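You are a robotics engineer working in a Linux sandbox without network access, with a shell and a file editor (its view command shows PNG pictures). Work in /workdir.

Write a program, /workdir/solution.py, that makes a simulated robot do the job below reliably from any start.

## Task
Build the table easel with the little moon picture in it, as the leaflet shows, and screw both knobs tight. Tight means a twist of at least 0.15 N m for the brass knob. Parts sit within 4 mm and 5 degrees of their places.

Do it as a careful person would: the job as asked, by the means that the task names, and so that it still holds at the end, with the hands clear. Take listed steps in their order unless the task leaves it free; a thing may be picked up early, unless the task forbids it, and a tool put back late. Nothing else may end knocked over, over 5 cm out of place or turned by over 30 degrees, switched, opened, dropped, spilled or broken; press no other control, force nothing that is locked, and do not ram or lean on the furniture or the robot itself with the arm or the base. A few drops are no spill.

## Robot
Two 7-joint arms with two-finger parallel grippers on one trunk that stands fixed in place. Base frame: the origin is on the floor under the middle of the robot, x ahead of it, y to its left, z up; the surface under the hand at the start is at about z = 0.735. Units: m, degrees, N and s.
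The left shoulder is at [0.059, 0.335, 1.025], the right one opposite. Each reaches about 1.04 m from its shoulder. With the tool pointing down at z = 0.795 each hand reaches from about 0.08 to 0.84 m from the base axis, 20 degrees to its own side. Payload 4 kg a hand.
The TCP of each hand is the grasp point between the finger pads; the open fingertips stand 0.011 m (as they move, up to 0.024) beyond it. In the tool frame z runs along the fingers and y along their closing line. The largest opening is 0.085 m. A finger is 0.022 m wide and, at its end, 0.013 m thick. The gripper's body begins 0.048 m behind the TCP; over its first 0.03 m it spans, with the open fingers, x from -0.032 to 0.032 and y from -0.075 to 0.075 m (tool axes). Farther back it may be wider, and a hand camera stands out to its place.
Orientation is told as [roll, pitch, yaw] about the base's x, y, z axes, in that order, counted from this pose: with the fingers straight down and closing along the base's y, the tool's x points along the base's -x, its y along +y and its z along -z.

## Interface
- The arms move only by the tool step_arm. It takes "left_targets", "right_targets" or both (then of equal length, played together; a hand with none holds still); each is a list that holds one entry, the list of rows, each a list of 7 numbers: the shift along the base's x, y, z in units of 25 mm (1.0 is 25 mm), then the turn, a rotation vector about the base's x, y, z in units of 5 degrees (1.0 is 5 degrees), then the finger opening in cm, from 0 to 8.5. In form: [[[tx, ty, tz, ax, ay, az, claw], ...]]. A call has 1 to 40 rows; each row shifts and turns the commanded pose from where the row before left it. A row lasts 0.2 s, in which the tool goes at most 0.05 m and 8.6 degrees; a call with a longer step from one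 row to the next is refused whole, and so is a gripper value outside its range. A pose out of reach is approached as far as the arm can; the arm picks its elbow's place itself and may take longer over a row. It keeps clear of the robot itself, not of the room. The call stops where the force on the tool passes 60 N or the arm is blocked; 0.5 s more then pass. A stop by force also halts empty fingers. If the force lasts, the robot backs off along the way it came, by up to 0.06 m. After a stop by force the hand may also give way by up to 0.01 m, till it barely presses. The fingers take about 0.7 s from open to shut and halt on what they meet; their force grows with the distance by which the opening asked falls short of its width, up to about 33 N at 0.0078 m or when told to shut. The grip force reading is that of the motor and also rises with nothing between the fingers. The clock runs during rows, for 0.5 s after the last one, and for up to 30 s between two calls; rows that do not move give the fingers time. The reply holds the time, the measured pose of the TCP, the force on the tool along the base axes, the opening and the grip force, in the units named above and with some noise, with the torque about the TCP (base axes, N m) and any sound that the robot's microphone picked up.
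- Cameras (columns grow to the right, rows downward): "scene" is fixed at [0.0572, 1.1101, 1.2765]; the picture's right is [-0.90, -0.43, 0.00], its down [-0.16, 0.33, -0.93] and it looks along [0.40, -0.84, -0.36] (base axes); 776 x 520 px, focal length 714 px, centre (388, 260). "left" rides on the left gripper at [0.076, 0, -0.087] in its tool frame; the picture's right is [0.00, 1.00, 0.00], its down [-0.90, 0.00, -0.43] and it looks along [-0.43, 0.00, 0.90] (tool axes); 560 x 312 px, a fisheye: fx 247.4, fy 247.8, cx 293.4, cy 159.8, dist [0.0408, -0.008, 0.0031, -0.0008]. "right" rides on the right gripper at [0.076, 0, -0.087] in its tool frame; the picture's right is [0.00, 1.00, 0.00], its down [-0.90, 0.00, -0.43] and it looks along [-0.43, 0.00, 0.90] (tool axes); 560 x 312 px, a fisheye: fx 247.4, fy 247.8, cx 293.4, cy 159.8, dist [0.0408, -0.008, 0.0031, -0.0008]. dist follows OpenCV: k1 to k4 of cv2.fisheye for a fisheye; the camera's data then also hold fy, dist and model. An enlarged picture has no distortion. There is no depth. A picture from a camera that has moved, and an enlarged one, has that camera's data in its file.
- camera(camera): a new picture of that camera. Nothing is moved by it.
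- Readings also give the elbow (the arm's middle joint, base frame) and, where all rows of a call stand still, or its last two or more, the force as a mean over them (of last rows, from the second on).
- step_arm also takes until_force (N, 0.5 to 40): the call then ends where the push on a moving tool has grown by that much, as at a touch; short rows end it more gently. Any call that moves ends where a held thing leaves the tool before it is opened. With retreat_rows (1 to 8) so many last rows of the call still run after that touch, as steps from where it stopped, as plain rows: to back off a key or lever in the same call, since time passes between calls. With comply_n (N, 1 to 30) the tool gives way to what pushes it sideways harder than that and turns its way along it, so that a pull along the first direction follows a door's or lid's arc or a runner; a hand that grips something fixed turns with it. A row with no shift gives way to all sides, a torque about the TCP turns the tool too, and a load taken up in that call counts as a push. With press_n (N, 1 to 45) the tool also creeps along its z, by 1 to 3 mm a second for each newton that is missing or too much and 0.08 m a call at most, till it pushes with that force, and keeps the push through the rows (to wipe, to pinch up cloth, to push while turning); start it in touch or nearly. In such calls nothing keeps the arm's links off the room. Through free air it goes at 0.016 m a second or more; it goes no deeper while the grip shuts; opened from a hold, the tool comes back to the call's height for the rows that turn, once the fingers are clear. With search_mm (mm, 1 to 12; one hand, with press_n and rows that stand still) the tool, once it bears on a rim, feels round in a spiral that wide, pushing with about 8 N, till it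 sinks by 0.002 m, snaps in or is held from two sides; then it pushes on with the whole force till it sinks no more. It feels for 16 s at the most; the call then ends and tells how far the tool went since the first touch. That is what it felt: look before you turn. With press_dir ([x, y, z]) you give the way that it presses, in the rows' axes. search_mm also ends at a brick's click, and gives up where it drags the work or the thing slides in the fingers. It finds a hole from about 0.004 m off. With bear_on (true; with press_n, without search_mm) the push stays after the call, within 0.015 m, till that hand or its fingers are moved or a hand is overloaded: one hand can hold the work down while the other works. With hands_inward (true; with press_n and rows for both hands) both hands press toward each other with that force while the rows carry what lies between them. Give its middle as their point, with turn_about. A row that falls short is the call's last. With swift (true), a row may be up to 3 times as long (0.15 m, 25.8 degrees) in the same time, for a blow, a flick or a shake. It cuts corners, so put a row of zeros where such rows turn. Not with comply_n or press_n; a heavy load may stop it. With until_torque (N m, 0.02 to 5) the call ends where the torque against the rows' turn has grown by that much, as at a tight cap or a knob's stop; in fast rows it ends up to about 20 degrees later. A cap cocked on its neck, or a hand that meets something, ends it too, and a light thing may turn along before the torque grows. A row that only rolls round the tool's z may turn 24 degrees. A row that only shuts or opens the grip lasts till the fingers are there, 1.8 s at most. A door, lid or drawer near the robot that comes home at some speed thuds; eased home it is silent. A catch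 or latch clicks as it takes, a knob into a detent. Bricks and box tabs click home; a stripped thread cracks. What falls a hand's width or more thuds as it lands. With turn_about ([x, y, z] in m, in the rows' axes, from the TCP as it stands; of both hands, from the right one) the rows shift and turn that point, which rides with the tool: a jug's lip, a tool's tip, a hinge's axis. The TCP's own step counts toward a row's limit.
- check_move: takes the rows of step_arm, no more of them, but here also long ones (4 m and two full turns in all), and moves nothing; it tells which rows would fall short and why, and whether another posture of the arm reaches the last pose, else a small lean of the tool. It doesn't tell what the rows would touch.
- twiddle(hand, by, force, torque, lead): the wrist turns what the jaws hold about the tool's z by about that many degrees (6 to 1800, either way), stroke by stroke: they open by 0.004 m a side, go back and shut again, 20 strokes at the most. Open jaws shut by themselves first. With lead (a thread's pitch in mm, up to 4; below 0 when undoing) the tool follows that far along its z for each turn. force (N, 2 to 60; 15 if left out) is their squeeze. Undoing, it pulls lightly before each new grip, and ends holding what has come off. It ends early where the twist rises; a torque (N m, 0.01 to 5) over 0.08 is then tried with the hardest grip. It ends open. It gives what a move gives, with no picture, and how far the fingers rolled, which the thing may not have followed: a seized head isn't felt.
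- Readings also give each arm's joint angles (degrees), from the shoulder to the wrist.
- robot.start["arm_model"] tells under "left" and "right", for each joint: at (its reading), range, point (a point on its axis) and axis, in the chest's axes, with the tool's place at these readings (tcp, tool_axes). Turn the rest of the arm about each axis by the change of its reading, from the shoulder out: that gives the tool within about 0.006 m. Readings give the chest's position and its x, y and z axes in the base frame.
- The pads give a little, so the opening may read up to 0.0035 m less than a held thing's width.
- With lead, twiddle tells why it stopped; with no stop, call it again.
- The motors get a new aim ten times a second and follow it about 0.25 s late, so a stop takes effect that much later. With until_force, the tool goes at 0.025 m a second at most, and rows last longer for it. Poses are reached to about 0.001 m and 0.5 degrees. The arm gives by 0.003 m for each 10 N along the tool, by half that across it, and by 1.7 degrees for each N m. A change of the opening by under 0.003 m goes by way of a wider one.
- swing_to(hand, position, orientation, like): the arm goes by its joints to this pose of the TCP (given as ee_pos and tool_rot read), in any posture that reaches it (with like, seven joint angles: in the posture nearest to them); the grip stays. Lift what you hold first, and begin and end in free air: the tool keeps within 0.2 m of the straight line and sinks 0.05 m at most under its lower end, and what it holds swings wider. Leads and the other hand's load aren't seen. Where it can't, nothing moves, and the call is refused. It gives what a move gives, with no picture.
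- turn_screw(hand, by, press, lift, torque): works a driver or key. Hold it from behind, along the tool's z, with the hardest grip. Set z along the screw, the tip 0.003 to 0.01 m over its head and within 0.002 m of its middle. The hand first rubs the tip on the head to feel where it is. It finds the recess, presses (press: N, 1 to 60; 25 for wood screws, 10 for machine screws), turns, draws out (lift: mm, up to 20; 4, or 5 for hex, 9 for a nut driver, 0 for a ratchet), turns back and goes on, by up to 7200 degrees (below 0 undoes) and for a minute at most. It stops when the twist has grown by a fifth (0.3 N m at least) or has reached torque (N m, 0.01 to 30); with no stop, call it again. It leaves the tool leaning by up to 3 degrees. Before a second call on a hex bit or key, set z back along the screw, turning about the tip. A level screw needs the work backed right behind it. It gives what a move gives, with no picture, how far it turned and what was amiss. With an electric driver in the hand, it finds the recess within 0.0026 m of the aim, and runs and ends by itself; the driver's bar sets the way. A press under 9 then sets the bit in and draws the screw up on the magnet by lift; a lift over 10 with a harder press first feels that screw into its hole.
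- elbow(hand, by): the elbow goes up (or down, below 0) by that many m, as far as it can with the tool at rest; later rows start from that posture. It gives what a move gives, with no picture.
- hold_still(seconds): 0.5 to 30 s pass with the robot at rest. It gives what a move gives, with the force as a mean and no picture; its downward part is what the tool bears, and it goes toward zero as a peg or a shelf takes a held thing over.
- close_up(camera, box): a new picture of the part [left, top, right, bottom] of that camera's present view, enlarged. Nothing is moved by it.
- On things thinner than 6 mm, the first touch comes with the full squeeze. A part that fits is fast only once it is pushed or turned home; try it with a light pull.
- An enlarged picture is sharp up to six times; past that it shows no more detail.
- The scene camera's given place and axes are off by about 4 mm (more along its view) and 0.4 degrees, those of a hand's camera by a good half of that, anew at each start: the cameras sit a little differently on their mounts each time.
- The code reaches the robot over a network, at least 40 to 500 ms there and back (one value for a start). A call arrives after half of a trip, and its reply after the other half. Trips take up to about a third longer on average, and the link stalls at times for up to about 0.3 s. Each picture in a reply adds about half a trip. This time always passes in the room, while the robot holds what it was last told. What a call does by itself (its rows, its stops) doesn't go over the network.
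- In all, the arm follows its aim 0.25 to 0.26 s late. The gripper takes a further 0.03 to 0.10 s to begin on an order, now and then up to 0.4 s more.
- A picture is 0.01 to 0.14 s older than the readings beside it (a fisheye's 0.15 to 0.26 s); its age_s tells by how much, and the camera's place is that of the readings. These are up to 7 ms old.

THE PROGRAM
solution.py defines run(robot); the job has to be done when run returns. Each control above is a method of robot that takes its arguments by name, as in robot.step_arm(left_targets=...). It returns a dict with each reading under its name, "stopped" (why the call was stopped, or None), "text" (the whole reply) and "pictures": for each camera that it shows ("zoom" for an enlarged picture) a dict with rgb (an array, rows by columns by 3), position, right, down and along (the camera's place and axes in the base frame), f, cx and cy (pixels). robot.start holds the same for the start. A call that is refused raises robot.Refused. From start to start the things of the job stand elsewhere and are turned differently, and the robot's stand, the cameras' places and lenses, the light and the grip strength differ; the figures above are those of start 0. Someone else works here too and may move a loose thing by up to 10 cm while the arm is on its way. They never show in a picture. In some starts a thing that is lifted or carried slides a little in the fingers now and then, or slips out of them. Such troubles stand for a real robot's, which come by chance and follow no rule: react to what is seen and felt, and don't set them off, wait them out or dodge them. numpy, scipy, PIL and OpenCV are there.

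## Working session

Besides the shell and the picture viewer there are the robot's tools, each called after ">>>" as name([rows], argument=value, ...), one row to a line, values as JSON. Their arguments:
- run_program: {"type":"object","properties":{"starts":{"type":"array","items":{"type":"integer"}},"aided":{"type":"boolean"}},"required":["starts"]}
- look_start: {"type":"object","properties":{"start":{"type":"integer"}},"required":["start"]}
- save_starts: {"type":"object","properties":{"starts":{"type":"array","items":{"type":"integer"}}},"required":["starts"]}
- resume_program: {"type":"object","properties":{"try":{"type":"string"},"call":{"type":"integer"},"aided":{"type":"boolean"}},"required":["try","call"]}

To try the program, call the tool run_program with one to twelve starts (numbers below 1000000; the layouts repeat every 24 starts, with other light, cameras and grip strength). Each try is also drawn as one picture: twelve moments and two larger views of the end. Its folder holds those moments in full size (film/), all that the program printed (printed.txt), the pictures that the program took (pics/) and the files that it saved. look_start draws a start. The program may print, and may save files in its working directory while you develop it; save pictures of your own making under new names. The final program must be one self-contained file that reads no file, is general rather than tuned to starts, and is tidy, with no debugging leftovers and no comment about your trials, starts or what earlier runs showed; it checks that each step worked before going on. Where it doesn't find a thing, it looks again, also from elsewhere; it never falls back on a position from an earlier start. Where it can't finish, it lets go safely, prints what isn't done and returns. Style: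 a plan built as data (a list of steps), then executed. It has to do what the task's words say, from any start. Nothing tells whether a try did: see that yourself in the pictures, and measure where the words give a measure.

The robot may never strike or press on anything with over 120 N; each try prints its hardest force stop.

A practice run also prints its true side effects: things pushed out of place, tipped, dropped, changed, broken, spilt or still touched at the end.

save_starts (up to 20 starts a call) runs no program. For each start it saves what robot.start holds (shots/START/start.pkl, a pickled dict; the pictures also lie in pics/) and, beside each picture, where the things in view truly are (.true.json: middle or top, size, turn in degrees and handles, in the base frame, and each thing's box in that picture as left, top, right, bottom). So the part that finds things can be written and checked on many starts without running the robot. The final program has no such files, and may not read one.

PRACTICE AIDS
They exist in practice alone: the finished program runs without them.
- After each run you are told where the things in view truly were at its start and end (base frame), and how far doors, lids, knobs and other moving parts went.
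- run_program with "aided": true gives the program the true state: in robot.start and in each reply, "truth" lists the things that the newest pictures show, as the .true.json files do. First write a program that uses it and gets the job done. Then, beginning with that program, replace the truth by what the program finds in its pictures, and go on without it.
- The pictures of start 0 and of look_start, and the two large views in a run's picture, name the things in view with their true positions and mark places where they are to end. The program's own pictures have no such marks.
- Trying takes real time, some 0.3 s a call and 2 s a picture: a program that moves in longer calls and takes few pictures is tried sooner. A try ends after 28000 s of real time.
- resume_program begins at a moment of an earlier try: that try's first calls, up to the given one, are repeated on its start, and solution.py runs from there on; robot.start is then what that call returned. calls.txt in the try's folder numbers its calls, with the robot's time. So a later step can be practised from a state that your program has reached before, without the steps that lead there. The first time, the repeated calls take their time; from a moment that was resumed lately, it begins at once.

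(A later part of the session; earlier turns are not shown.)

```bash
cd /workdir; cat src/30_arms.py src/40_workplace.py
```

```text
# ---------------------------------------------------------------- arms

DOWN = frame(axes=np.diag([-1.0, 1.0, -1.0]))
HAND_CAMERA = frame((0.076, 0, -0.087), np.array([Y, unit(np.array([-0.9026, 0, -0.4306])),
                                                  unit(np.array([-0.4306, 0, 0.9026]))]).T)
SIGHT_LINE = 11.5
OPEN = 0.085
WRIST_BACK = 0.31
UPPER_ARM, FOREARM = 0.421, 0.314
ARM_REACH = 0.727
MOST_DROOP, LEAST_DROOP = 28, 12
GIVE = np.array([0.15, 0.15, 0.3]) * MM
EASY_JOINTS = np.array([(-100, 100), (-35, 90), (-100, 100), (4, 136), (-145, 145), (18, 114), (-168, 168)])
HAND_BODY = Boxes.spans((-31, 31, -42, 42, -100, -47), (-20, 20, -74, 74, -96, -31),
                        (-37, 37, -37, 37, -240, -100), (-44, 44, -44, 44, -355, -240),
                        (-53, -28, -15, 15, -121, -82), (30, 78, -48, 48, -169, -139))
CAMERA_BODY = Boxes.spans((62, 101, -15, 15, -116, -81), (30, 70, -8, 8, -126, -100))


def fingertip(width):
    """How far the fingertips stand beyond the TCP at this opening."""
    return np.interp(width, (0, 0.014, 0.028, 0.043, 0.06, 0.075, 0.085),
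                     (0.024, 0.0239, 0.0231, 0.0215, 0.0185, 0.0145, 0.011))


def finger_boxes(width):
    half, tip = width / 2 / MM, fingertip(width) / MM
    return Boxes.join(Boxes.spans((-11, 11, side * half, side * (half + 13), tip - 39, tip),
                                  (-14, 14, side * (half + 1), side * (half + 31), tip - 54, tip - 39),
                                  (-19, 19, side * min(half, 20), side * (half + 14), -60, tip - 50))
                      for side in (-1, 1))


def hand_boxes(width):
    return (HAND_BODY + CAMERA_BODY).grown(2 * MM) + finger_boxes(width)


def viewpoint(target, away, azimuth, lean, yaw):
    """The tool's pose at which its camera looks at a point, leaning from straight down toward an azimuth."""
    sight = spin(Z, azimuth) @ spin(Y, -lean) @ spin(Z, yaw - azimuth)
    axes = (sight @ spin(Y, SIGHT_LINE) @ DOWN)[:3, :3]
    return frame(target + away * sight[:3, 2] - axes @ HAND_CAMERA[:3, 3], axes)


def swing_twist(pose):
    """Split a tool's orientation into its lean from straight down and its turn about itself."""
    axis = cross(-Z, pose[:3, 2])
    swing = unit(axis) * np.arctan2(np.linalg.norm(axis), -pose[2, 2])
    return swing, heading(-rodrigues(-swing) @ pose[:3, 0])


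def glide(start, end, long_way=False, step=0.04, angle=8.0):
    """The poses, one row apart, of a straight move; the hand may turn the long way round."""
    (swing0, twist0), (swing1, twist1) = swing_twist(start), swing_twist(end)
    twist = wrap(twist1 - twist0)
    if long_way:
        twist -= np.copysign(360.0, twist)

    def pose_at(t):
        axes = rodrigues(swing0 + t * (swing1 - swing0)) @ (spin(Z, twist0 + t * twist) @ DOWN)[:3, :3]
        return frame(start[:3, 3] + t * (end[:3, 3] - start[:3, 3]), axes)

    rate = max(angle_between(pose_at(t), pose_at(t + 0.02)) for t in (0.0, 0.49, 0.98)) / 0.02
    count = int(np.ceil(max(distance(start, end) / step, rate / angle, 1)))
    return [pose_at(k / count) for k in range(1, count + 1)]


class Arm:
    """One arm: its readings, and a model that tells how it will follow a path."""

    def __init__(self, name, start):
        self.name = name
        self.side = 1 if name == 'left' else -1
        model = start['arm_model'][name]
        chest = frame(start['chest position'], np.array(start['chest axes']).T)
        self.zero = np.array(model['at'])
        self.limits = np.array(model['range']) + (2, -2)
        self.points = apply(chest, model['point'])
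        self.axes = unit(np.array(model['axis']) @ chest[:3, :3].T)
        self.tool = chest @ frame(model['tcp'], Rotation.from_matrix(np.array(model['tool_axes']).T).as_matrix())
        self.screws = np.zeros((7, 4, 4))
        self.screws[:, :3, :3] = cross(np.eye(3), self.axes[:, None])
        self.screws[:, :3, 3] = cross(self.points, self.axes)
        self.shoulder = self.points[1]
        self.claw, self.mount, self.park, self.posture = OPEN, np.zeros(6), None, None
        self.read(start)
        self.aim, self.samples = self.pose, 1

    def read(self, reply):
        axes = Rotation.from_euler('xyz', reply[f'{self.name}_tool_rot'], degrees=True).as_matrix()
        self.pose = frame(reply[f'{self.name}_ee_pos'], axes) @ DOWN
        self.joints = np.array(reply[f'{self.name}_joint angles'], float)
        self.width = reply[f'{self.name}_gripper_width']
        self.force = np.array(reply[f'{self.name}_ft_force'], float)
        self.torque = np.array(reply[f'{self.name}_wrist_torque'], float)

    @property
    def wrist(self):
        """The angle of the last joint, counted about the tool's z."""
        return self.joints[6] * np.sign(self.axes[6] @ self.tool[:3, 2])

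    def arrived(self, aim):
        """Keep track of the commanded pose, around which the tool comes to rest a little at random."""
        load = self.force @ self.pose[:3, :3] * (np.linalg.norm(self.force) > 2.5)
        unloaded = self.pose @ shift(*-GIVE * load)
        if aim is None or distance(aim, unloaded) > 3 * MM or angle_between(aim, unloaded) > 1.5:
            self.aim, self.samples = unloaded, 1
        else:
            self.samples = min(self.samples + 1, 4)
            turn = rotation_vector(unloaded @ inverse(aim)) * (angle_between(aim, self.aim) > 0.01)
            self.aim = frame(aim[:3, 3] + (unloaded - aim)[:3, 3] / self.samples,
                             rodrigues(turn / self.samples) @ aim[:3, :3])

    def forward(self, joints):
        """The tool's pose, and each joint's axis and place."""
        angles = np.radians(joints - self.zero)[:, None, None]
        turns = np.eye(4) + np.sin(angles) * self.screws + (1 - np.cos(angles)) * (self.screws @ self.screws)
        chain = np.array(list(itertools.accumulate(turns, np.matmul)))
        axes, points = ((chain[:, :3, :3] @ part[..., None])[..., 0] for part in (self.axes, self.points))
        return chain[-1] @ self.tool, axes, points + chain[:, :3, 3]

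    def step(self, joints, goal, spare=0.0):
        """The least change of the joints that takes the tool to a pose nearby, plus a swing of the elbow."""
        for share in (0.5, 1.0, 1.0):
            pose, axes, points = self.forward(joints)
            error = np.r_[goal[:3, 3] - pose[:3, 3], cv2.Rodrigues(goal[:3, :3] @ pose[:3, :3].T)[0].ravel()]
            jacobian = np.hstack([cross(axes, pose[:3, 3] - points), axes]).T
            joints = joints + spare + np.degrees(np.linalg.solve(jacobian @ jacobian.T + 1e-4 * np.eye(6),
                                                                 error * share) @ jacobian)
            spare = 0.0
        return joints

    def droop(self, joints):
        """How far the elbow is turned from its highest place about the line from shoulder to wrist."""
        points = self.forward(joints)[2]
        along, elbow = unit(points[5] - self.shoulder), points[3] - self.shoulder
        level = unit(cross(along, Z))
        return abs(heading((elbow @ cross(level, along), elbow @ level)))

    def lifted(self, joints):
        """The joint angles after the elbow has been raised with the tool at rest."""
        goal = self.forward(joints)[0]
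        for _ in range(20):
            _, axes, points = self.forward(joints)
            spare = 8 * np.linalg.svd(np.hstack([cross(axes, goal[:3, 3] - points), axes]).T)[2][-1]
            joints = self.step(joints, goal, min(spare, -spare, key=lambda way: self.droop(joints + way)))
            if self.droop(joints) < LEAST_DROOP + 3:
                break
        return joints

    def follow(self, joints, path, limits=EASY_JOINTS):
        """The joint angles along a path, or None where the arm would not get through it within the limits."""
        track = []
        for goal in path:
            before, joints = joints, self.step(joints, goal)
            if self.slack(goal) < 0 or np.abs(joints - before).max() > 35:
                return None
            if self.droop(joints) > MOST_DROOP:
                joints = self.lifted(joints)
            if ((joints < np.minimum(limits[:, 0], before)) | (joints > np.maximum(limits[:, 1], before))).any():
                return None
            track.append(joints)
        return track

    def bends(self, pose):
        """The sizes of the last four joint angles at a pose within reach, with the elbow at its highest."""
        tool = pose[:3, 2]
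        reach = pose[:3, 3] - WRIST_BACK * tool - self.shoulder
        length, level = np.linalg.norm(reach), unit(cross(Z, reach))
        at_elbow = np.arccos(np.clip((length ** 2 - UPPER_ARM ** 2 - FOREARM ** 2) / (2 * UPPER_ARM * FOREARM), -1, 1))
        at_wrist = np.arctan2(UPPER_ARM * np.sin(at_elbow), FOREARM + UPPER_ARM * np.cos(at_elbow))
        forearm = rodrigues(level * at_wrist) @ reach / length
        hinge = unit(cross(forearm, tool))
        return np.abs([np.degrees(at_elbow), heading((hinge @ level, -tool @ level)),
                       np.degrees(np.arccos(np.clip(forearm @ tool, -1, 1))),
                       heading((-hinge @ pose[:3, 1], -hinge @ pose[:3, 0]))])

    def strain(self, pose):
        """A cost for poses near the ends of the joints' ranges or of the reach; infinite beyond them."""
        slack = self.slack(pose)
        if slack < 0.004:
            return np.inf
        bends = self.bends(pose)
        spare = np.minimum(bends - EASY_JOINTS[3:, 0], EASY_JOINTS[3:, 1] - bends)
        if spare.min() < 2:
            return np.inf
        return 0.004 / (slack + 0.01) + (1.5 / (spare[1:] + 3)).sum() + 0.15 * (1 + pose[2, 2])

    def slack(self, pose):
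        """How much farther from the shoulder the wrist could go than it is at this pose."""
        return ARM_REACH - np.linalg.norm(pose[:3, 3] - WRIST_BACK * pose[:3, 2] - self.shoulder)

    def within_reach(self, pose):
        """The pose, drawn toward the shoulder if it is out of reach."""
        inward = unit((self.shoulder - pose[:3, 3] + WRIST_BACK * pose[:3, 2]) * (1, 1, 0))
        return shift(*inward * 1.5 * max(0.0, 0.01 - self.slack(pose))) @ pose

    def link_boxes(self, joints):
        points = self.forward(joints)[2]
        poses, halves = [], []
        for a, b in ((points[1], points[3]), (points[3], points[5])):
            along = unit(b - a)
            across = unit(cross(along, Z + 0.01 * X))
            poses.append(frame((a + b) / 2, np.array([across, cross(along, across), along]).T))
            halves.append((0.046, 0.046, np.linalg.norm(b - a) / 2 + 0.04))
        return Boxes(poses, halves)

    def boxes(self):
        return hand_boxes(self.width).at(self.pose) + self.link_boxes(self.joints)

    def rows(self, path):
        """The rows of step_arm that lead from the commanded pose along a path."""
        rows = []
        for before, after in zip([self.aim, *path], path):
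            move = (after[:3, 3] - before[:3, 3]) / 0.025
            turn = np.degrees(rotation_vector(after @ inverse(before))) / 5
            rows.append([float(v) for v in (*move, *turn, self.claw * 100)])
        return rows


# ---------------------------------------------------------------- the workplace

WIDE = [143, 0, 443, 200]
MARGIN = 0.012


class Part:
    """A part of the job. Its pose is kept relative to what carries it: a hand, a part, or nothing."""

    def __init__(self, shape, pose, carrier=None):
        self.shape, self.place, self.origin, self.lost, self.tight = shape, None, None, False, False
        self.put(pose, carrier)

    def put(self, pose, carrier):
        self.carrier, self.local = carrier, inverse(carrier.pose) @ pose if carrier else pose

    @property
    def pose(self):
        return self.carrier.pose @ self.local if self.carrier else self.local

    @pose.setter
    def pose(self, pose):
        self.put(pose, self.carrier)

    @property
    def middle(self):
        return apply(self.pose, self.shape.middle)

    def boxes(self):
        return self.shape.boxes.at(self.pose)

    def rides(self, thing):
        return thing in (self, self.carrier) or (isinstance(self.carrier, Part) and self.carrier.rides(thing))


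class Workplace:
    """The robot, and what it knows of the table and the parts."""

    def __init__(self, robot):
        self.robot = robot
        self.arms = [Arm(name, robot.start) for name in ('left', 'right')]
        self.parts, self.views, self.gripped, self.holder_home = [], [], {}, None
        self.edge, self.leaflet, self.room = None, Boxes(), Boxes.spans((130, 1000, -900, 900, 0, 900))

    # What is where.

    def all(self, shape):
        return [part for part in self.parts if part.shape is shape]

    def one(self, shape):
        return self.all(shape)[0]

    def loose(self):
        """The parts that lie about on the table and could be set aside."""
        return [part for part in self.parts if part.carrier is None and part.shape not in (BASE, PICTURE)]

    @contextmanager
    def without(self, parts):
        """Plan as if these parts were not there."""
        everything = self.parts
        self.parts = [part for part in everything if not any(map(part.rides, parts))]
        try:
            yield
        finally:
            self.parts = everything

    def held(self, arm):
        return next((part for part in self.parts if part.carrier is arm), None)

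    def arm_at(self, y):
        return self.arms[0 if y >= 0 else 1]

    def other(self, arm):
        return self.arms[arm is self.arms[0]]

    def solids(self, *without):
        """The boxes of the parts, but for the given things and all that they carry."""
        return Boxes.join(part.boxes() for part in self.parts if not any(map(part.rides, without)))

    def load(self, thing):
        """The boxes of all the parts that move with a hand or a part, in its own frame."""
        return Boxes.join(part.boxes() for part in self.parts if part.rides(thing)).at(inverse(thing.pose))

    def obstacles(self, arm, *without):
        return self.room + self.other(arm).boxes() + self.solids(arm, *without)

    def mounted(self, part):
        return [other for other in self.parts if other.carrier is part and other.place is not None]

    def whole(self, part):
        """A part as it shows: with all that is mounted on it, or as thin as the fingers squeeze it."""
        if part.shape is PICTURE and part.carrier in self.arms:
            return picture_shape(part.carrier.width / MM, moon_radii=())
        riders = [(other.shape, other.local) for other in self.mounted(part)]
        return part.shape.carrying(riders) if riders else part.shape

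    def screens(self, part):
        """What may hide a part from a camera."""
        return Boxes.join(other.shape.inner.at(other.pose) for other in self.parts
                          if other not in (part, *self.mounted(part)) and not other.lost) + self.leaflet

    @property
    def area(self):
        return (self.edge - 0.01, self.edge + 0.44), (-0.66, 0.66)

    # Moving.

    def order(self, mover, control, aim=None, **arguments):
        """Call a control that moves an arm, take in the readings and notice what has left the fingers."""
        try:
            reply = getattr(self.robot, control)(**arguments)
        except self.robot.Refused as refusal:
            raise Trouble(f'the robot refused: {refusal}') from refusal
        for arm in self.arms:
            arm.read(reply)
        mover.arrived(None if reply['stopped'] else aim)
        for arm, width in list(self.gripped.items()):
            if arm.width < max(width - 3.5 * MM, width / 2) or 'left the tool' in (reply['stopped'] or ''):
                part = self.let_go(arm)
                part.pose, part.lost = part.origin[0], True
                raise Trouble(f'the {part.shape.name} slipped out of the fingers')
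        return reply

    def let_go(self, arm, carrier=None):
        part = self.held(arm)
        part.put(part.pose, carrier)
        self.gripped.pop(arm, None)
        return part

    def drive(self, arm, path, rest=1, **options):
        """Follow a path; returns why the arm was stopped, if it was."""
        path = path + path[-1:] * rest
        for leg in (path[k:k + 40] for k in range(0, len(path), 40)):
            aim = None if {'press_n', 'comply_n'} & set(options) else leg[-1]
            reply = self.order(arm, 'step_arm', aim, **{f'{arm.name}_targets': [arm.rows(leg)]}, **options)
            if reply['stopped']:
                return reply['stopped']
        return None

    def set_claw(self, arm, opening):
        if abs(opening - arm.claw) > 3 * MM:
            arm.claw = opening
            self.drive(arm, [arm.aim], rest=0)

    def settle(self, arm, goal, pace=0.015):
        """Go straight to a pose nearby, and again if the tool has come to rest too far from it."""
        for _ in range(4):
            if self.drive(arm, glide(arm.aim, goal, step=pace, angle=4)):
                raise Trouble(f'the {arm.name} arm was stopped')
            if distance(arm.pose, goal) < 1.2 * MM and angle_between(arm.pose, goal) < 0.45:
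                break

    def feel(self, arm, goal, force, pace=0.005, **options):
        """Shift toward a pose, without turning, till the push grows by `force`; returns the way that is left."""
        start, end = arm.aim[:3, 3], goal[:3, 3]
        path = np.linspace(start, end, 2 + int(np.linalg.norm(end - start) / pace))[1:]
        stopped = self.drive(arm, [frame(point, arm.aim[:3, :3]) for point in path], rest=0, until_force=force, **options)
        return (end - arm.pose[:3, 3]) @ unit(end - start) if stopped else 0.0

    def go(self, arm, goal):
        """Go to a pose by a clear way."""
        found = self.way(arm, goal)
        if found is None:
            raise Trouble(f'the {arm.name} arm has no clear way')
        self.travel(arm, found[0])

    def way(self, arm, goal):
        moving, obstacles = hand_boxes(arm.width) + self.load(arm), self.obstacles(arm)
        return route(arm, arm.aim, arm.joints, goal, moving, obstacles) or detour(arm, goal, moving, obstacles)

    def travel(self, arm, path):
        """Follow a free path, raising the elbow wherever it has sunk."""
        while path:
            droops = map(arm.droop, itertools.accumulate(path, arm.step, initial=arm.joints))
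            count = next((k for k, droop in enumerate(droops) if k and droop > MOST_DROOP), None)
            leg, path = path[:count], path[count or len(path):]
            if self.drive(arm, leg) or distance(arm.pose, leg[-1]) > 0.012:
                raise Trouble(f'the {arm.name} arm did not get through')
            if count:
                self.order(arm, 'elbow', arm.aim, hand=arm.name, by=0.4)

    def rise(self, arm, height):
        """Draw a hand straight up to a height, gently, whatever the posture of its arm."""
        if height > arm.pose[2, 3]:
            self.feel(arm, arm.within_reach(shift(z=height - arm.pose[2, 3]) @ arm.pose), 8)
        if arm.pose[2, 3] < height - 0.04:
            raise Trouble(f'the {arm.name} arm cannot get clear')

    def park(self, arm):
        """Bring an empty hand to its place over the table, in the arm's usual posture."""
        def parked():
            return distance(arm.pose, arm.park) < 0.01 and angle_between(arm.pose, arm.park) < 3

        if not parked():
            found = self.way(arm, arm.park)
            if found:
                self.travel(arm, found[0])
            else:
                self.rise(arm, arm.park[2, 3] + 0.04)
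        self.set_claw(arm, OPEN)
        if arm.posture is None:
            arm.posture = arm.joints
        if not parked() or np.abs(arm.joints - arm.posture).max() > 30:
            turn = Rotation.from_matrix((arm.park @ DOWN)[:3, :3]).as_euler('xyz', degrees=True)
            self.order(arm, 'swing_to', hand=arm.name, position=arm.park[:3, 3].tolist(), orientation=turn.tolist(),
                       like=arm.posture.tolist())

    # Seeing.

    def picture(self, arm, subjects=()):
        """An enlarged picture of these parts, or a wide one."""
        box = WIDE
        if subjects:
            lens = self.robot.start['pictures'][arm.name]
            rays = unit(apply(inverse(arm.pose @ HAND_CAMERA), self.corners(subjects)))
            pixels = lens['f'] * unit(rays[:, :2]) * np.arccos(rays[:, 2:]) + (lens['cx'], lens['cy'])
            middle = ((pixels.max(0) + pixels.min(0)) / 2).clip((190, 45), (400, 265))
            half = (np.ptp(pixels, axis=0) / 2).clip(45, 150)
            box = np.r_[middle - half, middle + half].clip(0, (560, 312, 560, 312)).astype(int).tolist()
        own, other = (HAND_BODY + finger_boxes(arm.width)).at(arm.pose), self.other(arm)
        blockers = own + (HAND_BODY + CAMERA_BODY + finger_boxes(other.width)).at(other.pose)
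        zoom = self.robot.close_up(camera=arm.name, box=box)['pictures']['zoom']
        return View(zoom, arm.mount, blockers + other.link_boxes(other.joints))

    def corners(self, parts):
        return Boxes.join(self.whole(part).boxes.at(part.pose) for part in parts).grown(0.012).corners().reshape(-1, 3)

    def aim(self, arm, subjects, away, leans, merit=lambda sight: 0.0, like=None, keep_off=Boxes(), aside=-0.1):
        """Bring a camera to where it sees the parts well, if there is such a place; `merit` rates a line of sight."""
        corners = self.corners(subjects)
        target, like = (corners.max(0) + corners.min(0)) / 2, arm.pose if like is None else like
        shapes = [(self.whole(part), part.pose, self.screens(part) + self.other(arm).boxes()) for part in subjects]
        obstacles, options = self.obstacles(arm) + keep_off, []
        for lean, azimuth in itertools.product(leans, range(0, 360, 20)):
            eye = (viewpoint(target, away, azimuth, lean, 0) @ HAND_CAMERA)[:3, 3]
            seen = [1 - screen.hide(apply(pose, shape.outline(apply(inverse(pose), eye))[0]), eye).mean()
                    for shape, pose, screen in shapes]
            worth = seen[0] + np.mean(seen) + merit(unit(target - eye))
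            for yaw, more in itertools.product(range(0, 360, 30), (0, 0.07)):
                pose = viewpoint(target, away + more, azimuth, lean, yaw)
                if arm.side * (apply(pose, -WRIST_BACK * Z) - target)[1] > aside:
                    options.append((angle_between(pose, like) / 400 + arm.strain(pose) + 5 * more - worth, pose))
        hand = hand_boxes(OPEN)
        clear = (pose for cost, pose in sorted(options, key=lambda option: option[0])
                 if cost < np.inf and hand.at(pose).gap(obstacles) > 0.025)
        found = first(route(arm, arm.aim, arm.joints, pose, hand, obstacles) for pose in itertools.islice(clear, 60))
        if found:
            self.set_claw(arm, OPEN)
            self.travel(arm, found[0])

    def refit(self, part, views, spread=ON_TABLE, pivot=None, nudges=(np.eye(4),), windows=COARSE):
        """Correct a part's pose from the views; False if it is not about where it was thought to be."""
        pivot = frame(part.middle) if pivot is None else pivot
        guesses = [pivot @ nudge @ inverse(pivot) @ part.pose for nudge in nudges]
        pose = best_fit(self.whole(part), guesses, views, self.screens(part), 1.5 if self.mounted(part) else 0.8,
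                        spread=spread, pivot=pivot, windows=windows)
        if pose is not None:
            part.pose = pose
        return pose is not None


# ---------------------------------------------------------------- planning

def rehearse(arm, joints, path, moving, obstacles, margin, limits=EASY_JOINTS):
    """The joint angles at the end of a path, or None if the arm would not get through it clear."""
    if any(moving.at(pose).gap(obstacles, 0.02) < margin for pose in path):
        return None
    track = arm.follow(joints, path, limits)
    if track is None or any(arm.link_boxes(step).gap(obstacles, 0.02) < 0.005 for step in track[::-2]):
        return None
    return track[-1]


def margin_between(start, goal, moving, obstacles):
    """The clearance to keep on the way: the usual one, unless one end of the way has less."""
    return min(MARGIN, *(moving.at(pose).gap(obstacles) - MM for pose in (start, goal)))


def route(arm, start, joints, goal, moving, obstacles):
    """A plain, clear path from one pose to another, with the joint angles at its end, or None."""
    def raised(pose, height):
        return arm.within_reach(shift(z=max(0.0, height - pose[2, 3])) @ pose)

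    def upright(pose):
        return arm.within_reach(frame(pose[:3, 3], (spin(Z, swing_twist(pose)[1]) @ DOWN)[:3, :3]))

    if moving.at(goal).gap(obstacles) < 0 or arm.slack(goal) < 0:
        return None
    margin, top = margin_between(start, goal, moving, obstacles), max(start[2, 3], goal[2, 3])
    ways = [[goal]] + [[raised(start, top + more), raised(goal, top + more), goal] for more in (0, 0.022, 0.06, 0.12)]
    for height in (max(top + 0.05, 0.95), 1.1):
        up, over = raised(start, height), raised(goal, height)
        ways.append([up, upright(up), upright(over), over, goal])
    for long_way, way in itertools.product((False, True), ways):
        path = []
        for a, b in zip([start, *way], way):
            if distance(a, b) > MM or angle_between(a, b) > 0.5 or b is goal:
                path += path[-1:] + glide(a, b, long_way and abs(wrap(swing_twist(a)[1] - swing_twist(b)[1])) > 1)
        end = rehearse(arm, joints, path, moving, obstacles, margin)
        if end is not None:
            return path, end
    return None


def detour(arm, goal, moving, obstacles, tries=500):
    """A clear path by way of random poses, using the joints' whole range; or None."""
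    if moving.at(goal).gap(obstacles) < 0 or arm.slack(goal) < 0:
        return None
    dice, margin = np.random.default_rng(0), margin_between(arm.aim, goal, moving, obstacles)
    reached = [([arm.aim], arm.joints)]
    for _ in range(tries):
        path, joints = reached[int(len(reached) * dice.random() ** 2)]
        swing, twist = swing_twist(path[-1])
        axes = rodrigues(swing * dice.random() ** 0.5) @ (spin(Z, twist + dice.normal(0, 50)) @ DOWN)[:3, :3]
        around = (path[-1] if dice.random() < 0.7 else goal)[:3, 3]
        leg = glide(path[-1], frame(around + dice.normal((0, 0.02 * arm.side, 0.06), 0.06), axes))
        joints = rehearse(arm, joints, leg, moving, obstacles, margin, arm.limits)
        if joints is not None:
            reached.append((path + leg + leg[-1:], joints))
            for long_way in (False, True):
                rest = glide(leg[-1], goal, long_way)
                end = rehearse(arm, joints, rest, moving, obstacles, margin, arm.limits)
                if end is not None:
                    return reached[-1][0][1:] + rest, end
    return None
```

```bash
cd /workdir; cat src/50_handling.py src/60_finding.py
```

```text
# ---------------------------------------------------------------- grips and carrying

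Grip = namedtuple('Grip', 'pose width cost')
Move = namedtuple('Move', 'arm part grip rise target way place')
STAND_OFF = shift(z=-0.06)
LIFT = 0.012
GENTLE = 0.007


def pinches(floor, width, spots, turns, leans, low=0.002):
    """Grips in a part's frame. The fingertips end `low` over a floor frame, around a spot (x, y, cost) of it.

    At turn 0 they close along the floor's y, with the camera toward -x; a lean above 0 raises the camera.
    """
    grips = []
    for (x, y, cost), turn, (rank, lean) in itertools.product(spots, turns, enumerate(leans)):
        tip = shift(-np.clip(lean * 0.0003, -0.007, 0.007), 0, low + 0.011 * abs(np.sin(np.radians(lean))))
        pose = floor @ shift(x, y) @ spin(Z, turn) @ tip @ spin(Y, lean) @ DOWN @ shift(z=-fingertip(width))
        grips.append(Grip(pose, width, cost + 0.1 * rank))
    return grips


BOTH_WAYS, ALL_ROUND = (0, 180), range(0, 360, 30)
MIDDLE = [(0, -0.0075, 0), (0.02, -0.0075, 0.2), (-0.02, -0.0075, 0.2)]
ALONG_MAST = [(0.1, 0, 0), (0.085, 0, 0.15), (0.12, 0, 0.15), (0.14, 0, 0.4), (0.07, 0, 0.5)]
MOUNTING_GRIPS = {
    MAST: pinches(inverse(MAST.rest), 0.014, ALONG_MAST, [180], (-25, -12, 0, 10))
    + pinches(inverse(MAST.rest), 0.014, ALONG_MAST, [0], (25, 12, 0, 40, -10)),
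    LEDGE: pinches(shift(z=PLATE), 0.005, [(0, -0.0265, 0)], BOTH_WAYS, (0,), low=0.0006),
    PICTURE: pinches(shift(z=0.086), 0.015, [(0, 0, 0), (0.02, 0, 0.2), (-0.02, 0, 0.2)], BOTH_WAYS, (0, 15, -15)),
    BAR: pinches(np.eye(4), 0.043, MIDDLE, BOTH_WAYS, (0, 15, -15, 30, -30)),
    KNOB: pinches(np.eye(4), 0.0255, [(0, 0, 0)], ALL_ROUND, (0,)),
}
SHIFTING_GRIPS = {
    BASE: pinches(SEAT @ shift(z=-0.027), 0.034, [(0, 0, 0)], BOTH_WAYS, (0, 20, -20)),
    MAST: pinches(inverse(MAST.rest), 0.014, [(0.085, 0, 0), (0.05, 0, 0.3), (0.12, 0, 0.3), (0.02, 0, 0.6)],
                  BOTH_WAYS, (0, 25, -25)),
    LEDGE: pinches(np.eye(4), 0.043, MIDDLE, BOTH_WAYS, (0, 25, -25)),
    HOLDER: (pinches(np.eye(4), 0.08, [(0, -0.029, 0)], [-90], (50, 60))
             + pinches(np.eye(4), 0.08, [(0, -0.029, 0.1)], [90], (-30, -22, -38))),
    BAR: MOUNTING_GRIPS[BAR],
    KNOB: pinches(np.eye(4), 0.0255, [(0, 0, 0)], ALL_ROUND, (0, 20, -20, 35, -35, 50)),
}


def picking(part_pose, grip, rise):
    pick = part_pose @ grip.pose
    return [pick @ STAND_OFF, pick, shift(*rise) @ pick]


def placing(target, grip, way):
    put = target @ grip.pose
    return [target @ shift(*offset) @ grip.pose for offset in way] + [put, put @ STAND_OFF]


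def room_to_open(arm, grip, poses, obstacles):
    """How wide the fingers have room to open at all of these poses; 0 if there is no room or no reach."""
    if all(arm.strain(pose) < np.inf for pose in poses):
        for opening in (min(OPEN, grip.width + 0.018), min(OPEN, grip.width + 0.008)):
            hand = hand_boxes(opening) + finger_boxes(grip.width)
            if all(hand.at(pose).gap(obstacles, 0.01) > 0.4 * MM for pose in poses):
                return opening
    return 0


def holds(work, part, grips, rise):
    """The ways to take hold of a part where it lies, each as (cost, arm, grip, rise)."""
    load, found = work.load(part), []
    for arm in work.arms:
        obstacles = work.obstacles(arm, part)
        for grip in grips:
            picks = picking(part.pose, grip, rise)
            opening = room_to_open(arm, grip, picks, obstacles)
            if opening and hand_boxes(opening).at(grip.pose).gap(load) > 0:
                cost = (grip.cost + 0.3 * (opening < min(OPEN, grip.width + 0.01)) + max(map(arm.strain, picks))
                        + distance(arm.pose, picks[1]) + angle_between(arm.pose, picks[1]) / 900)
                found.append((cost, arm, grip, rise))
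    return found


def choose_move(work, part, ways_to_hold, targets, way, place=None):
    """The easiest way to carry a part to one of the targets, rehearsed from end to end, or None."""
    obstacles, options = {arm: work.obstacles(arm, part) for arm in work.arms}, []
    for (cost, arm, grip, rise), target in itertools.product(ways_to_hold, targets):
        cost += max(map(arm.strain, placing(target, grip, way))) + angle_between(part.pose, target) / 400
        if cost < np.inf:
            options.append((cost, Move(arm, part, grip, rise, target, way, place)))
    roomy = (move for _, move in sorted(options, key=lambda option: option[0])
             if room_to_open(move.arm, move.grip, placing(move.target, move.grip, way), obstacles[move.arm]))
    return first(move for move in itertools.islice(roomy, 16)
                 if rehearse_move(move, work.load(part), obstacles[move.arm]))


def rehearse_move(move, load, obstacles):
    arm, hand = move.arm, hand_boxes(move.grip.width)
    picks, puts = picking(move.part.pose, move.grip, move.rise), placing(move.target, move.grip, move.way)

    def straight(joints, poses):
        path = [pose for a, b in zip(poses, poses[1:]) for pose in glide(a, b)]
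        return rehearse(arm, joints, path, hand, obstacles, 0)

    found = route(arm, arm.pose, arm.joints, picks[0], hand_boxes(OPEN), obstacles + load.at(move.part.pose))
    joints = found and straight(found[1], picks)
    laden = hand + load.at(inverse(move.grip.pose))
    found = joints is not None and route(arm, picks[-1], joints, puts[0], laden, obstacles)
    return bool(found) and straight(found[1], puts) is not None


def free_sites(work, part, turns):
    """Poses on the table where a part would stand clear of everything; near, roomy ones in easy reach first."""
    load, others = work.load(part), work.solids(part) + work.room.at(shift(z=-0.02))
    if work.holder_home is not None and part.shape is not HOLDER:
        others += HOLDER.boxes.at(work.holder_home)
    here, options, taken = part.middle * (1, 1, 0) + TABLE_Z * Z, [], []
    spots = table_grid(((work.edge + 0.03, work.edge + 0.32), (-0.4, 0.45)), 0.02, 0).reshape(-1, 3)
    for spot, (rank, turn) in itertools.product(spots, enumerate(turns)):
        pose = frame(spot) @ spin(Z, turn) @ frame(-here) @ part.pose
        gap = load.at(pose).gap(others, 0.06)
        if gap > 0.007 and load.at(pose).corners()[..., 0].min() > work.edge + 0.012:
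            slack = work.arm_at(spot[1]).slack(frame(spot + 0.12 * Z) @ DOWN)
            cost = np.linalg.norm(spot - here) + 0.02 * rank - 1.5 * gap + 4 * max(0.0, 0.03 - slack)
            options.append((cost, pose))
    for _, pose in sorted(options, key=lambda option: option[0]):
        if all(distance(pose, other) > 0.025 or angle_between(pose, other) > 10 for other in (part.pose, *taken)):
            taken.append(pose)
            yield pose


def choose_carry(work, part, site, ways_to_hold=None):
    """A move that stands a loose part at a site on the table, or None."""
    ways_to_hold = ways_to_hold or holds(work, part, SHIFTING_GRIPS[part.shape], LIFT * Z)
    return choose_move(work, part, ways_to_hold, [site], [LIFT * site[2, :3]])


def choose_shift(work, part, suits, turns=None):
    """A move that stands a loose part at some free site where `suits()` holds, or None."""
    def suitable(site):
        origin, part.pose = part.pose, site
        verdict, part.pose = suits(), origin
        return verdict

    turns = turns or {KNOB: [0], HOLDER: [0, 15, -15]}.get(part.shape, [0, 45, -45, 90, -90, 180])
    ways_to_hold = holds(work, part, SHIFTING_GRIPS[part.shape], LIFT * Z)
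    sites = filter(suitable, itertools.islice(free_sites(work, part, turns), 100)) if ways_to_hold else ()
    return first(choose_carry(work, part, site, ways_to_hold) for site in itertools.islice(sites, 12))


def choose_clearing(work, subject, choose):
    """A move that sets aside a part which keeps `choose` from finding a move for the subject, or None."""
    bystanders = sorted((part for part in work.loose() if not subject.rides(part)),
                        key=lambda part: part.boxes().gap(subject.boxes(), 0.3) + 0.2 * (part.shape is HOLDER))
    for count in range(1, len(bystanders) + 1):
        with work.without(bystanders[:count]):
            wanted = choose()
        if wanted:
            poses = picking(wanted.part.pose, wanted.grip, wanted.rise) + placing(wanted.target, wanted.grip, wanted.way)
            needed = Boxes.join(hand_boxes(OPEN).at(pose) for pose in poses) + work.load(wanted.part).at(wanted.target)
            in_the_way = sorted(bystanders[:count], key=lambda part: part.boxes().gap(needed, 0.3))
            return first(choose_shift(work, part, lambda: part.boxes().gap(needed) > 0.025) for part in in_the_way)
    return None


def check_loose(work, part, views, spread):
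    """Fit a part that is about to be gripped; it counts as lost if it is not about where it was."""
    if part.shape is PICTURE:
        seen = work.refit(part, views, (6, 6, 0.3, 3, 0.1, 4), part.pose, windows=COARSE[1:])
    else:
        seen = work.refit(part, views, spread, windows=COARSE[2:])
    if not seen:
        part.lost = True
        raise Trouble(f'the {part.shape.name} is no longer where it was')


def pick_up(work, move):
    """Look at the part from near by, grip it and lift it."""
    arm, part, grip = move.arm, move.part, move.grip
    riders = [other for other in work.parts if other.rides(part)]
    work.aim(arm, riders, 0.26, (10, 25, 40), like=part.pose @ grip.pose)
    check_loose(work, part, [work.picture(arm, riders)], (6, 6, 0.05, 0.02, 0.02, 4))
    work.go(arm, part.pose @ grip.pose @ STAND_OFF)
    check_loose(work, part, [work.picture(arm, [part])], (1.5, 1.5, 0.05, 0.02, 0.02, 0.7))
    if part.shape is HOLDER and work.holder_home is None:
        work.holder_home = part.pose
    pick = part.pose @ grip.pose
    opening = room_to_open(arm, grip, [pick], work.obstacles(arm, part))
    if not opening:
        raise Trouble(f'there is no room to grip the {part.shape.name}')
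    work.set_claw(arm, opening)
    work.settle(arm, pick @ shift(z=-0.035))
    blocked = work.feel(arm, pick, 6) > 3 * MM
    if not blocked:
        work.set_claw(arm, GENTLE if part.shape is PICTURE else 0.0)
    if blocked or not 0.6 * grip.width < arm.width < grip.width + 2 * MM:
        work.set_claw(arm, opening)
        work.settle(arm, arm.pose @ STAND_OFF)
        part.lost = True
        raise Trouble(f'the fingers did not close on the {part.shape.name}')
    miss = (inverse(arm.pose) @ pick)[:3, 3] * (1, 0, 1)
    part.origin = part.pose, part.carrier, grip
    part.put(arm.pose @ frame(miss) @ inverse(grip.pose), arm)
    work.gripped[arm] = arm.width
    work.drive(arm, glide(arm.aim, shift(*move.rise) @ arm.aim, step=0.012), rest=0)


def open_and_leave(work, arm, opening):
    """Ease off, open the fingers and draw the hand back."""
    work.drive(arm, [arm.pose], rest=0)
    work.set_claw(arm, opening)
    work.drive(arm, glide(arm.aim, arm.aim @ STAND_OFF, step=0.015))


def release(work, arm, grip, carrier=None):
    opening = room_to_open(arm, grip, [arm.pose], work.obstacles(arm)) or min(OPEN, grip.width + 0.008)
    work.let_go(arm, carrier)
    open_and_leave(work, arm, opening)


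def set_down(work, arm, grip, site, height=LIFT, carrier=None):
    """Stand the held part at a site, coming from so high above it."""
    part = work.held(arm)
    put = site @ inverse(part.local)
    work.go(arm, shift(z=height) @ put)
    if not work.feel(arm, shift(z=0.005) @ put, 3):
        work.feel(arm, shift(z=-0.003) @ put, 2, pace=0.001)
    release(work, arm, grip, carrier)
    part.pose = site


def put_back(work, arm):
    """Return the held part to where it was taken from."""
    site, carrier, grip = work.held(arm).origin
    set_down(work, arm, grip, site, 0.04 if carrier else LIFT, carrier)


def carry(work, move):
    pick_up(work, move)
    set_down(work, move.arm, move.grip, move.target)


# ---------------------------------------------------------------- finding the parts

KIT = (BASE, PICTURE, LEDGE, BAR, MAST, MAST, KNOB, KNOB)
MORE_SPOTS = ((0.25, 0.1), (0.25, 0.35), (0.05, 0.15), (0.1, -0.15), (0.1, -0.42), (0.3, 0.22), (0.12, 0.5))


def look_down(work, x, y, lean=0):
    """A wide picture of the table around a point, which is given from the table's front edge."""
    arm = work.arm_at(y)
    work.go(arm, arm.within_reach(viewpoint(np.array([work.edge + x, y, TABLE_Z]), 0.43, 0, lean, 180)))
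    return work.picture(arm)


def find_table(work):
    """Find the table's front edge and the leaflet that stands on it."""
    views = []
    for x, y, yaw in ((0.55, 0.22, 90), (0.5, 0.25, 180)):
        for arm in work.arms:
            work.go(arm, viewpoint(np.array([x, y * arm.side, TABLE_Z]), 0.45, 0, 0, yaw * arm.side))
        views += [work.picture(arm) for arm in work.arms]
    table = best_fit(TABLE, [on_table(x, 0, 0) for x in np.arange(0.2, 0.7, 0.015)], views, Boxes(), 3.5,
                     spread=(20, 0.01, 0.01, 0.01, 0.01, 0.3))
    if table is None:
        raise Trouble('the edge of the table is not in sight')
    work.edge = table[0, 3]
    for arm in work.arms:
        arm.park = viewpoint(np.array([work.edge + 0.15, 0.28 * arm.side, TABLE_Z]), 0.45, -45 * arm.side, 12, 180)
        work.park(arm)
    work.views = views + [work.picture(arm) for arm in work.arms]
    guesses = [on_table(work.edge + x, y, -90) for x in (0.21, 0.235) for y in np.arange(-0.45, 0.15, 0.02)]
    leaflet = best_fit(LEAFLET, guesses, work.views, Boxes(), 3.5, spread=(20, 20, 0.05, 0.02, 0.02, 3))
    if leaflet is None:
        raise Trouble('the leaflet is not in sight')
    work.leaflet = LEAFLET.boxes.at(leaflet)
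    work.room = TABLE.boxes.at(on_table(work.edge, 0, 0)) + work.leaflet.grown(0.004)


def search_table(work, shape, views, part=None, tolerance=0.6):
    """Find a thing in the views; if it is not there, look from other places too."""
    for spot in (None, *MORE_SPOTS):
        if spot:
            views.append(look_down(work, *spot, lean=10))
        pose = search(shape, views, work.screens(part), work.area, tolerance)
        if pose is not None:
            return pose
    raise Trouble(f'the {shape.name} is not in sight')


def calibrate(work, base, views):
    """Find how each camera sits on its hand, from near views of the base."""
    for arm in work.arms:
        for yaw, lean, azimuth in ((180, 15, 0), (90, 25, -90), (250, 10, -45)):
            work.go(arm, arm.within_reach(viewpoint(base.middle, 0.24, azimuth * arm.side, lean, yaw * arm.side)))
            views = views + [work.picture(arm, [base])]
        work.park(arm)
    base.pose = fit(BASE, base.pose, views, work.leaflet, windows=(8, 6, 4, 3, 2, 1, 1), calibrate=True)
    if min(support(BASE, base.pose, [view], work.leaflet)[1] for view in views[-6:]) < ENOUGH_EDGES:
        raise Trouble('the base did not stay in its place')


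def find_holder(work, views):
    """Fit the holder that the picture stands in."""
    picture = work.one(PICTURE)
    holder = Part(HOLDER, picture.pose @ inverse(PICTURE.rest))
    work.parts = [part for part in work.parts if part.shape is not HOLDER] + [holder]
    work.refit(holder, views, (3, 3, 0.05, 0.02, 0.02, 1), windows=FINE)
    picture.put(picture.pose, holder)


def find_parts(work):
    """Find every part of the kit, and note where other things stand."""
    views, work.views, work.parts = work.views, [], []
    for x, ys in ((0.16, (0.62, 0.42, 0.08)), (0.12, (-0.08, -0.42))):
        views += [look_down(work, x, y) for y in ys]
        work.park(work.arm_at(ys[0]))
    for shape in KIT:
        work.parts.append(Part(shape, search_table(work, shape, views, tolerance=3.5 if shape is BASE else 0.6)))
        if shape is BASE:
            calibrate(work, work.one(BASE), views)
        if shape is PICTURE:
            find_holder(work, views)
    work.room += clutter(views, work.solids() + work.leaflet, ((work.edge + 0.005, work.edge + 0.435), (-0.8, 0.9)))


def has_moved(work, part, views):
    """Whether the views show the place of a loose part, but not the part."""
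    screens, core = work.screens(part), apply(part.pose, part.shape.core)
    in_sight = max(view.shows(core, screens).mean() for view in views) > 0.7
    return in_sight and support(part.shape, part.pose, views, screens, 2.0)[1] < 0.9 * ENOUGH_EDGES


def review(work):
    """Get ready for a move: find the parts that are not where they were, and park the hands, empty."""
    idle = [arm for arm in work.arms if not work.held(arm)]
    for arm in idle:
        work.park(arm)
    views = [work.picture(arm) for arm in idle]
    for part in work.parts:
        if part.place is None and part.carrier not in work.arms and part.shape is not HOLDER and not work.mounted(part):
            part.lost = part.lost or has_moved(work, part, views)
    for part in work.parts:
        if part.lost:
            part.pose, part.lost = search_table(work, work.whole(part), views, part), False
            if part.shape is PICTURE:
                find_holder(work, views)
    for arm in work.arms:
        if work.held(arm):
            put_back(work, arm)
        work.park(arm)
```

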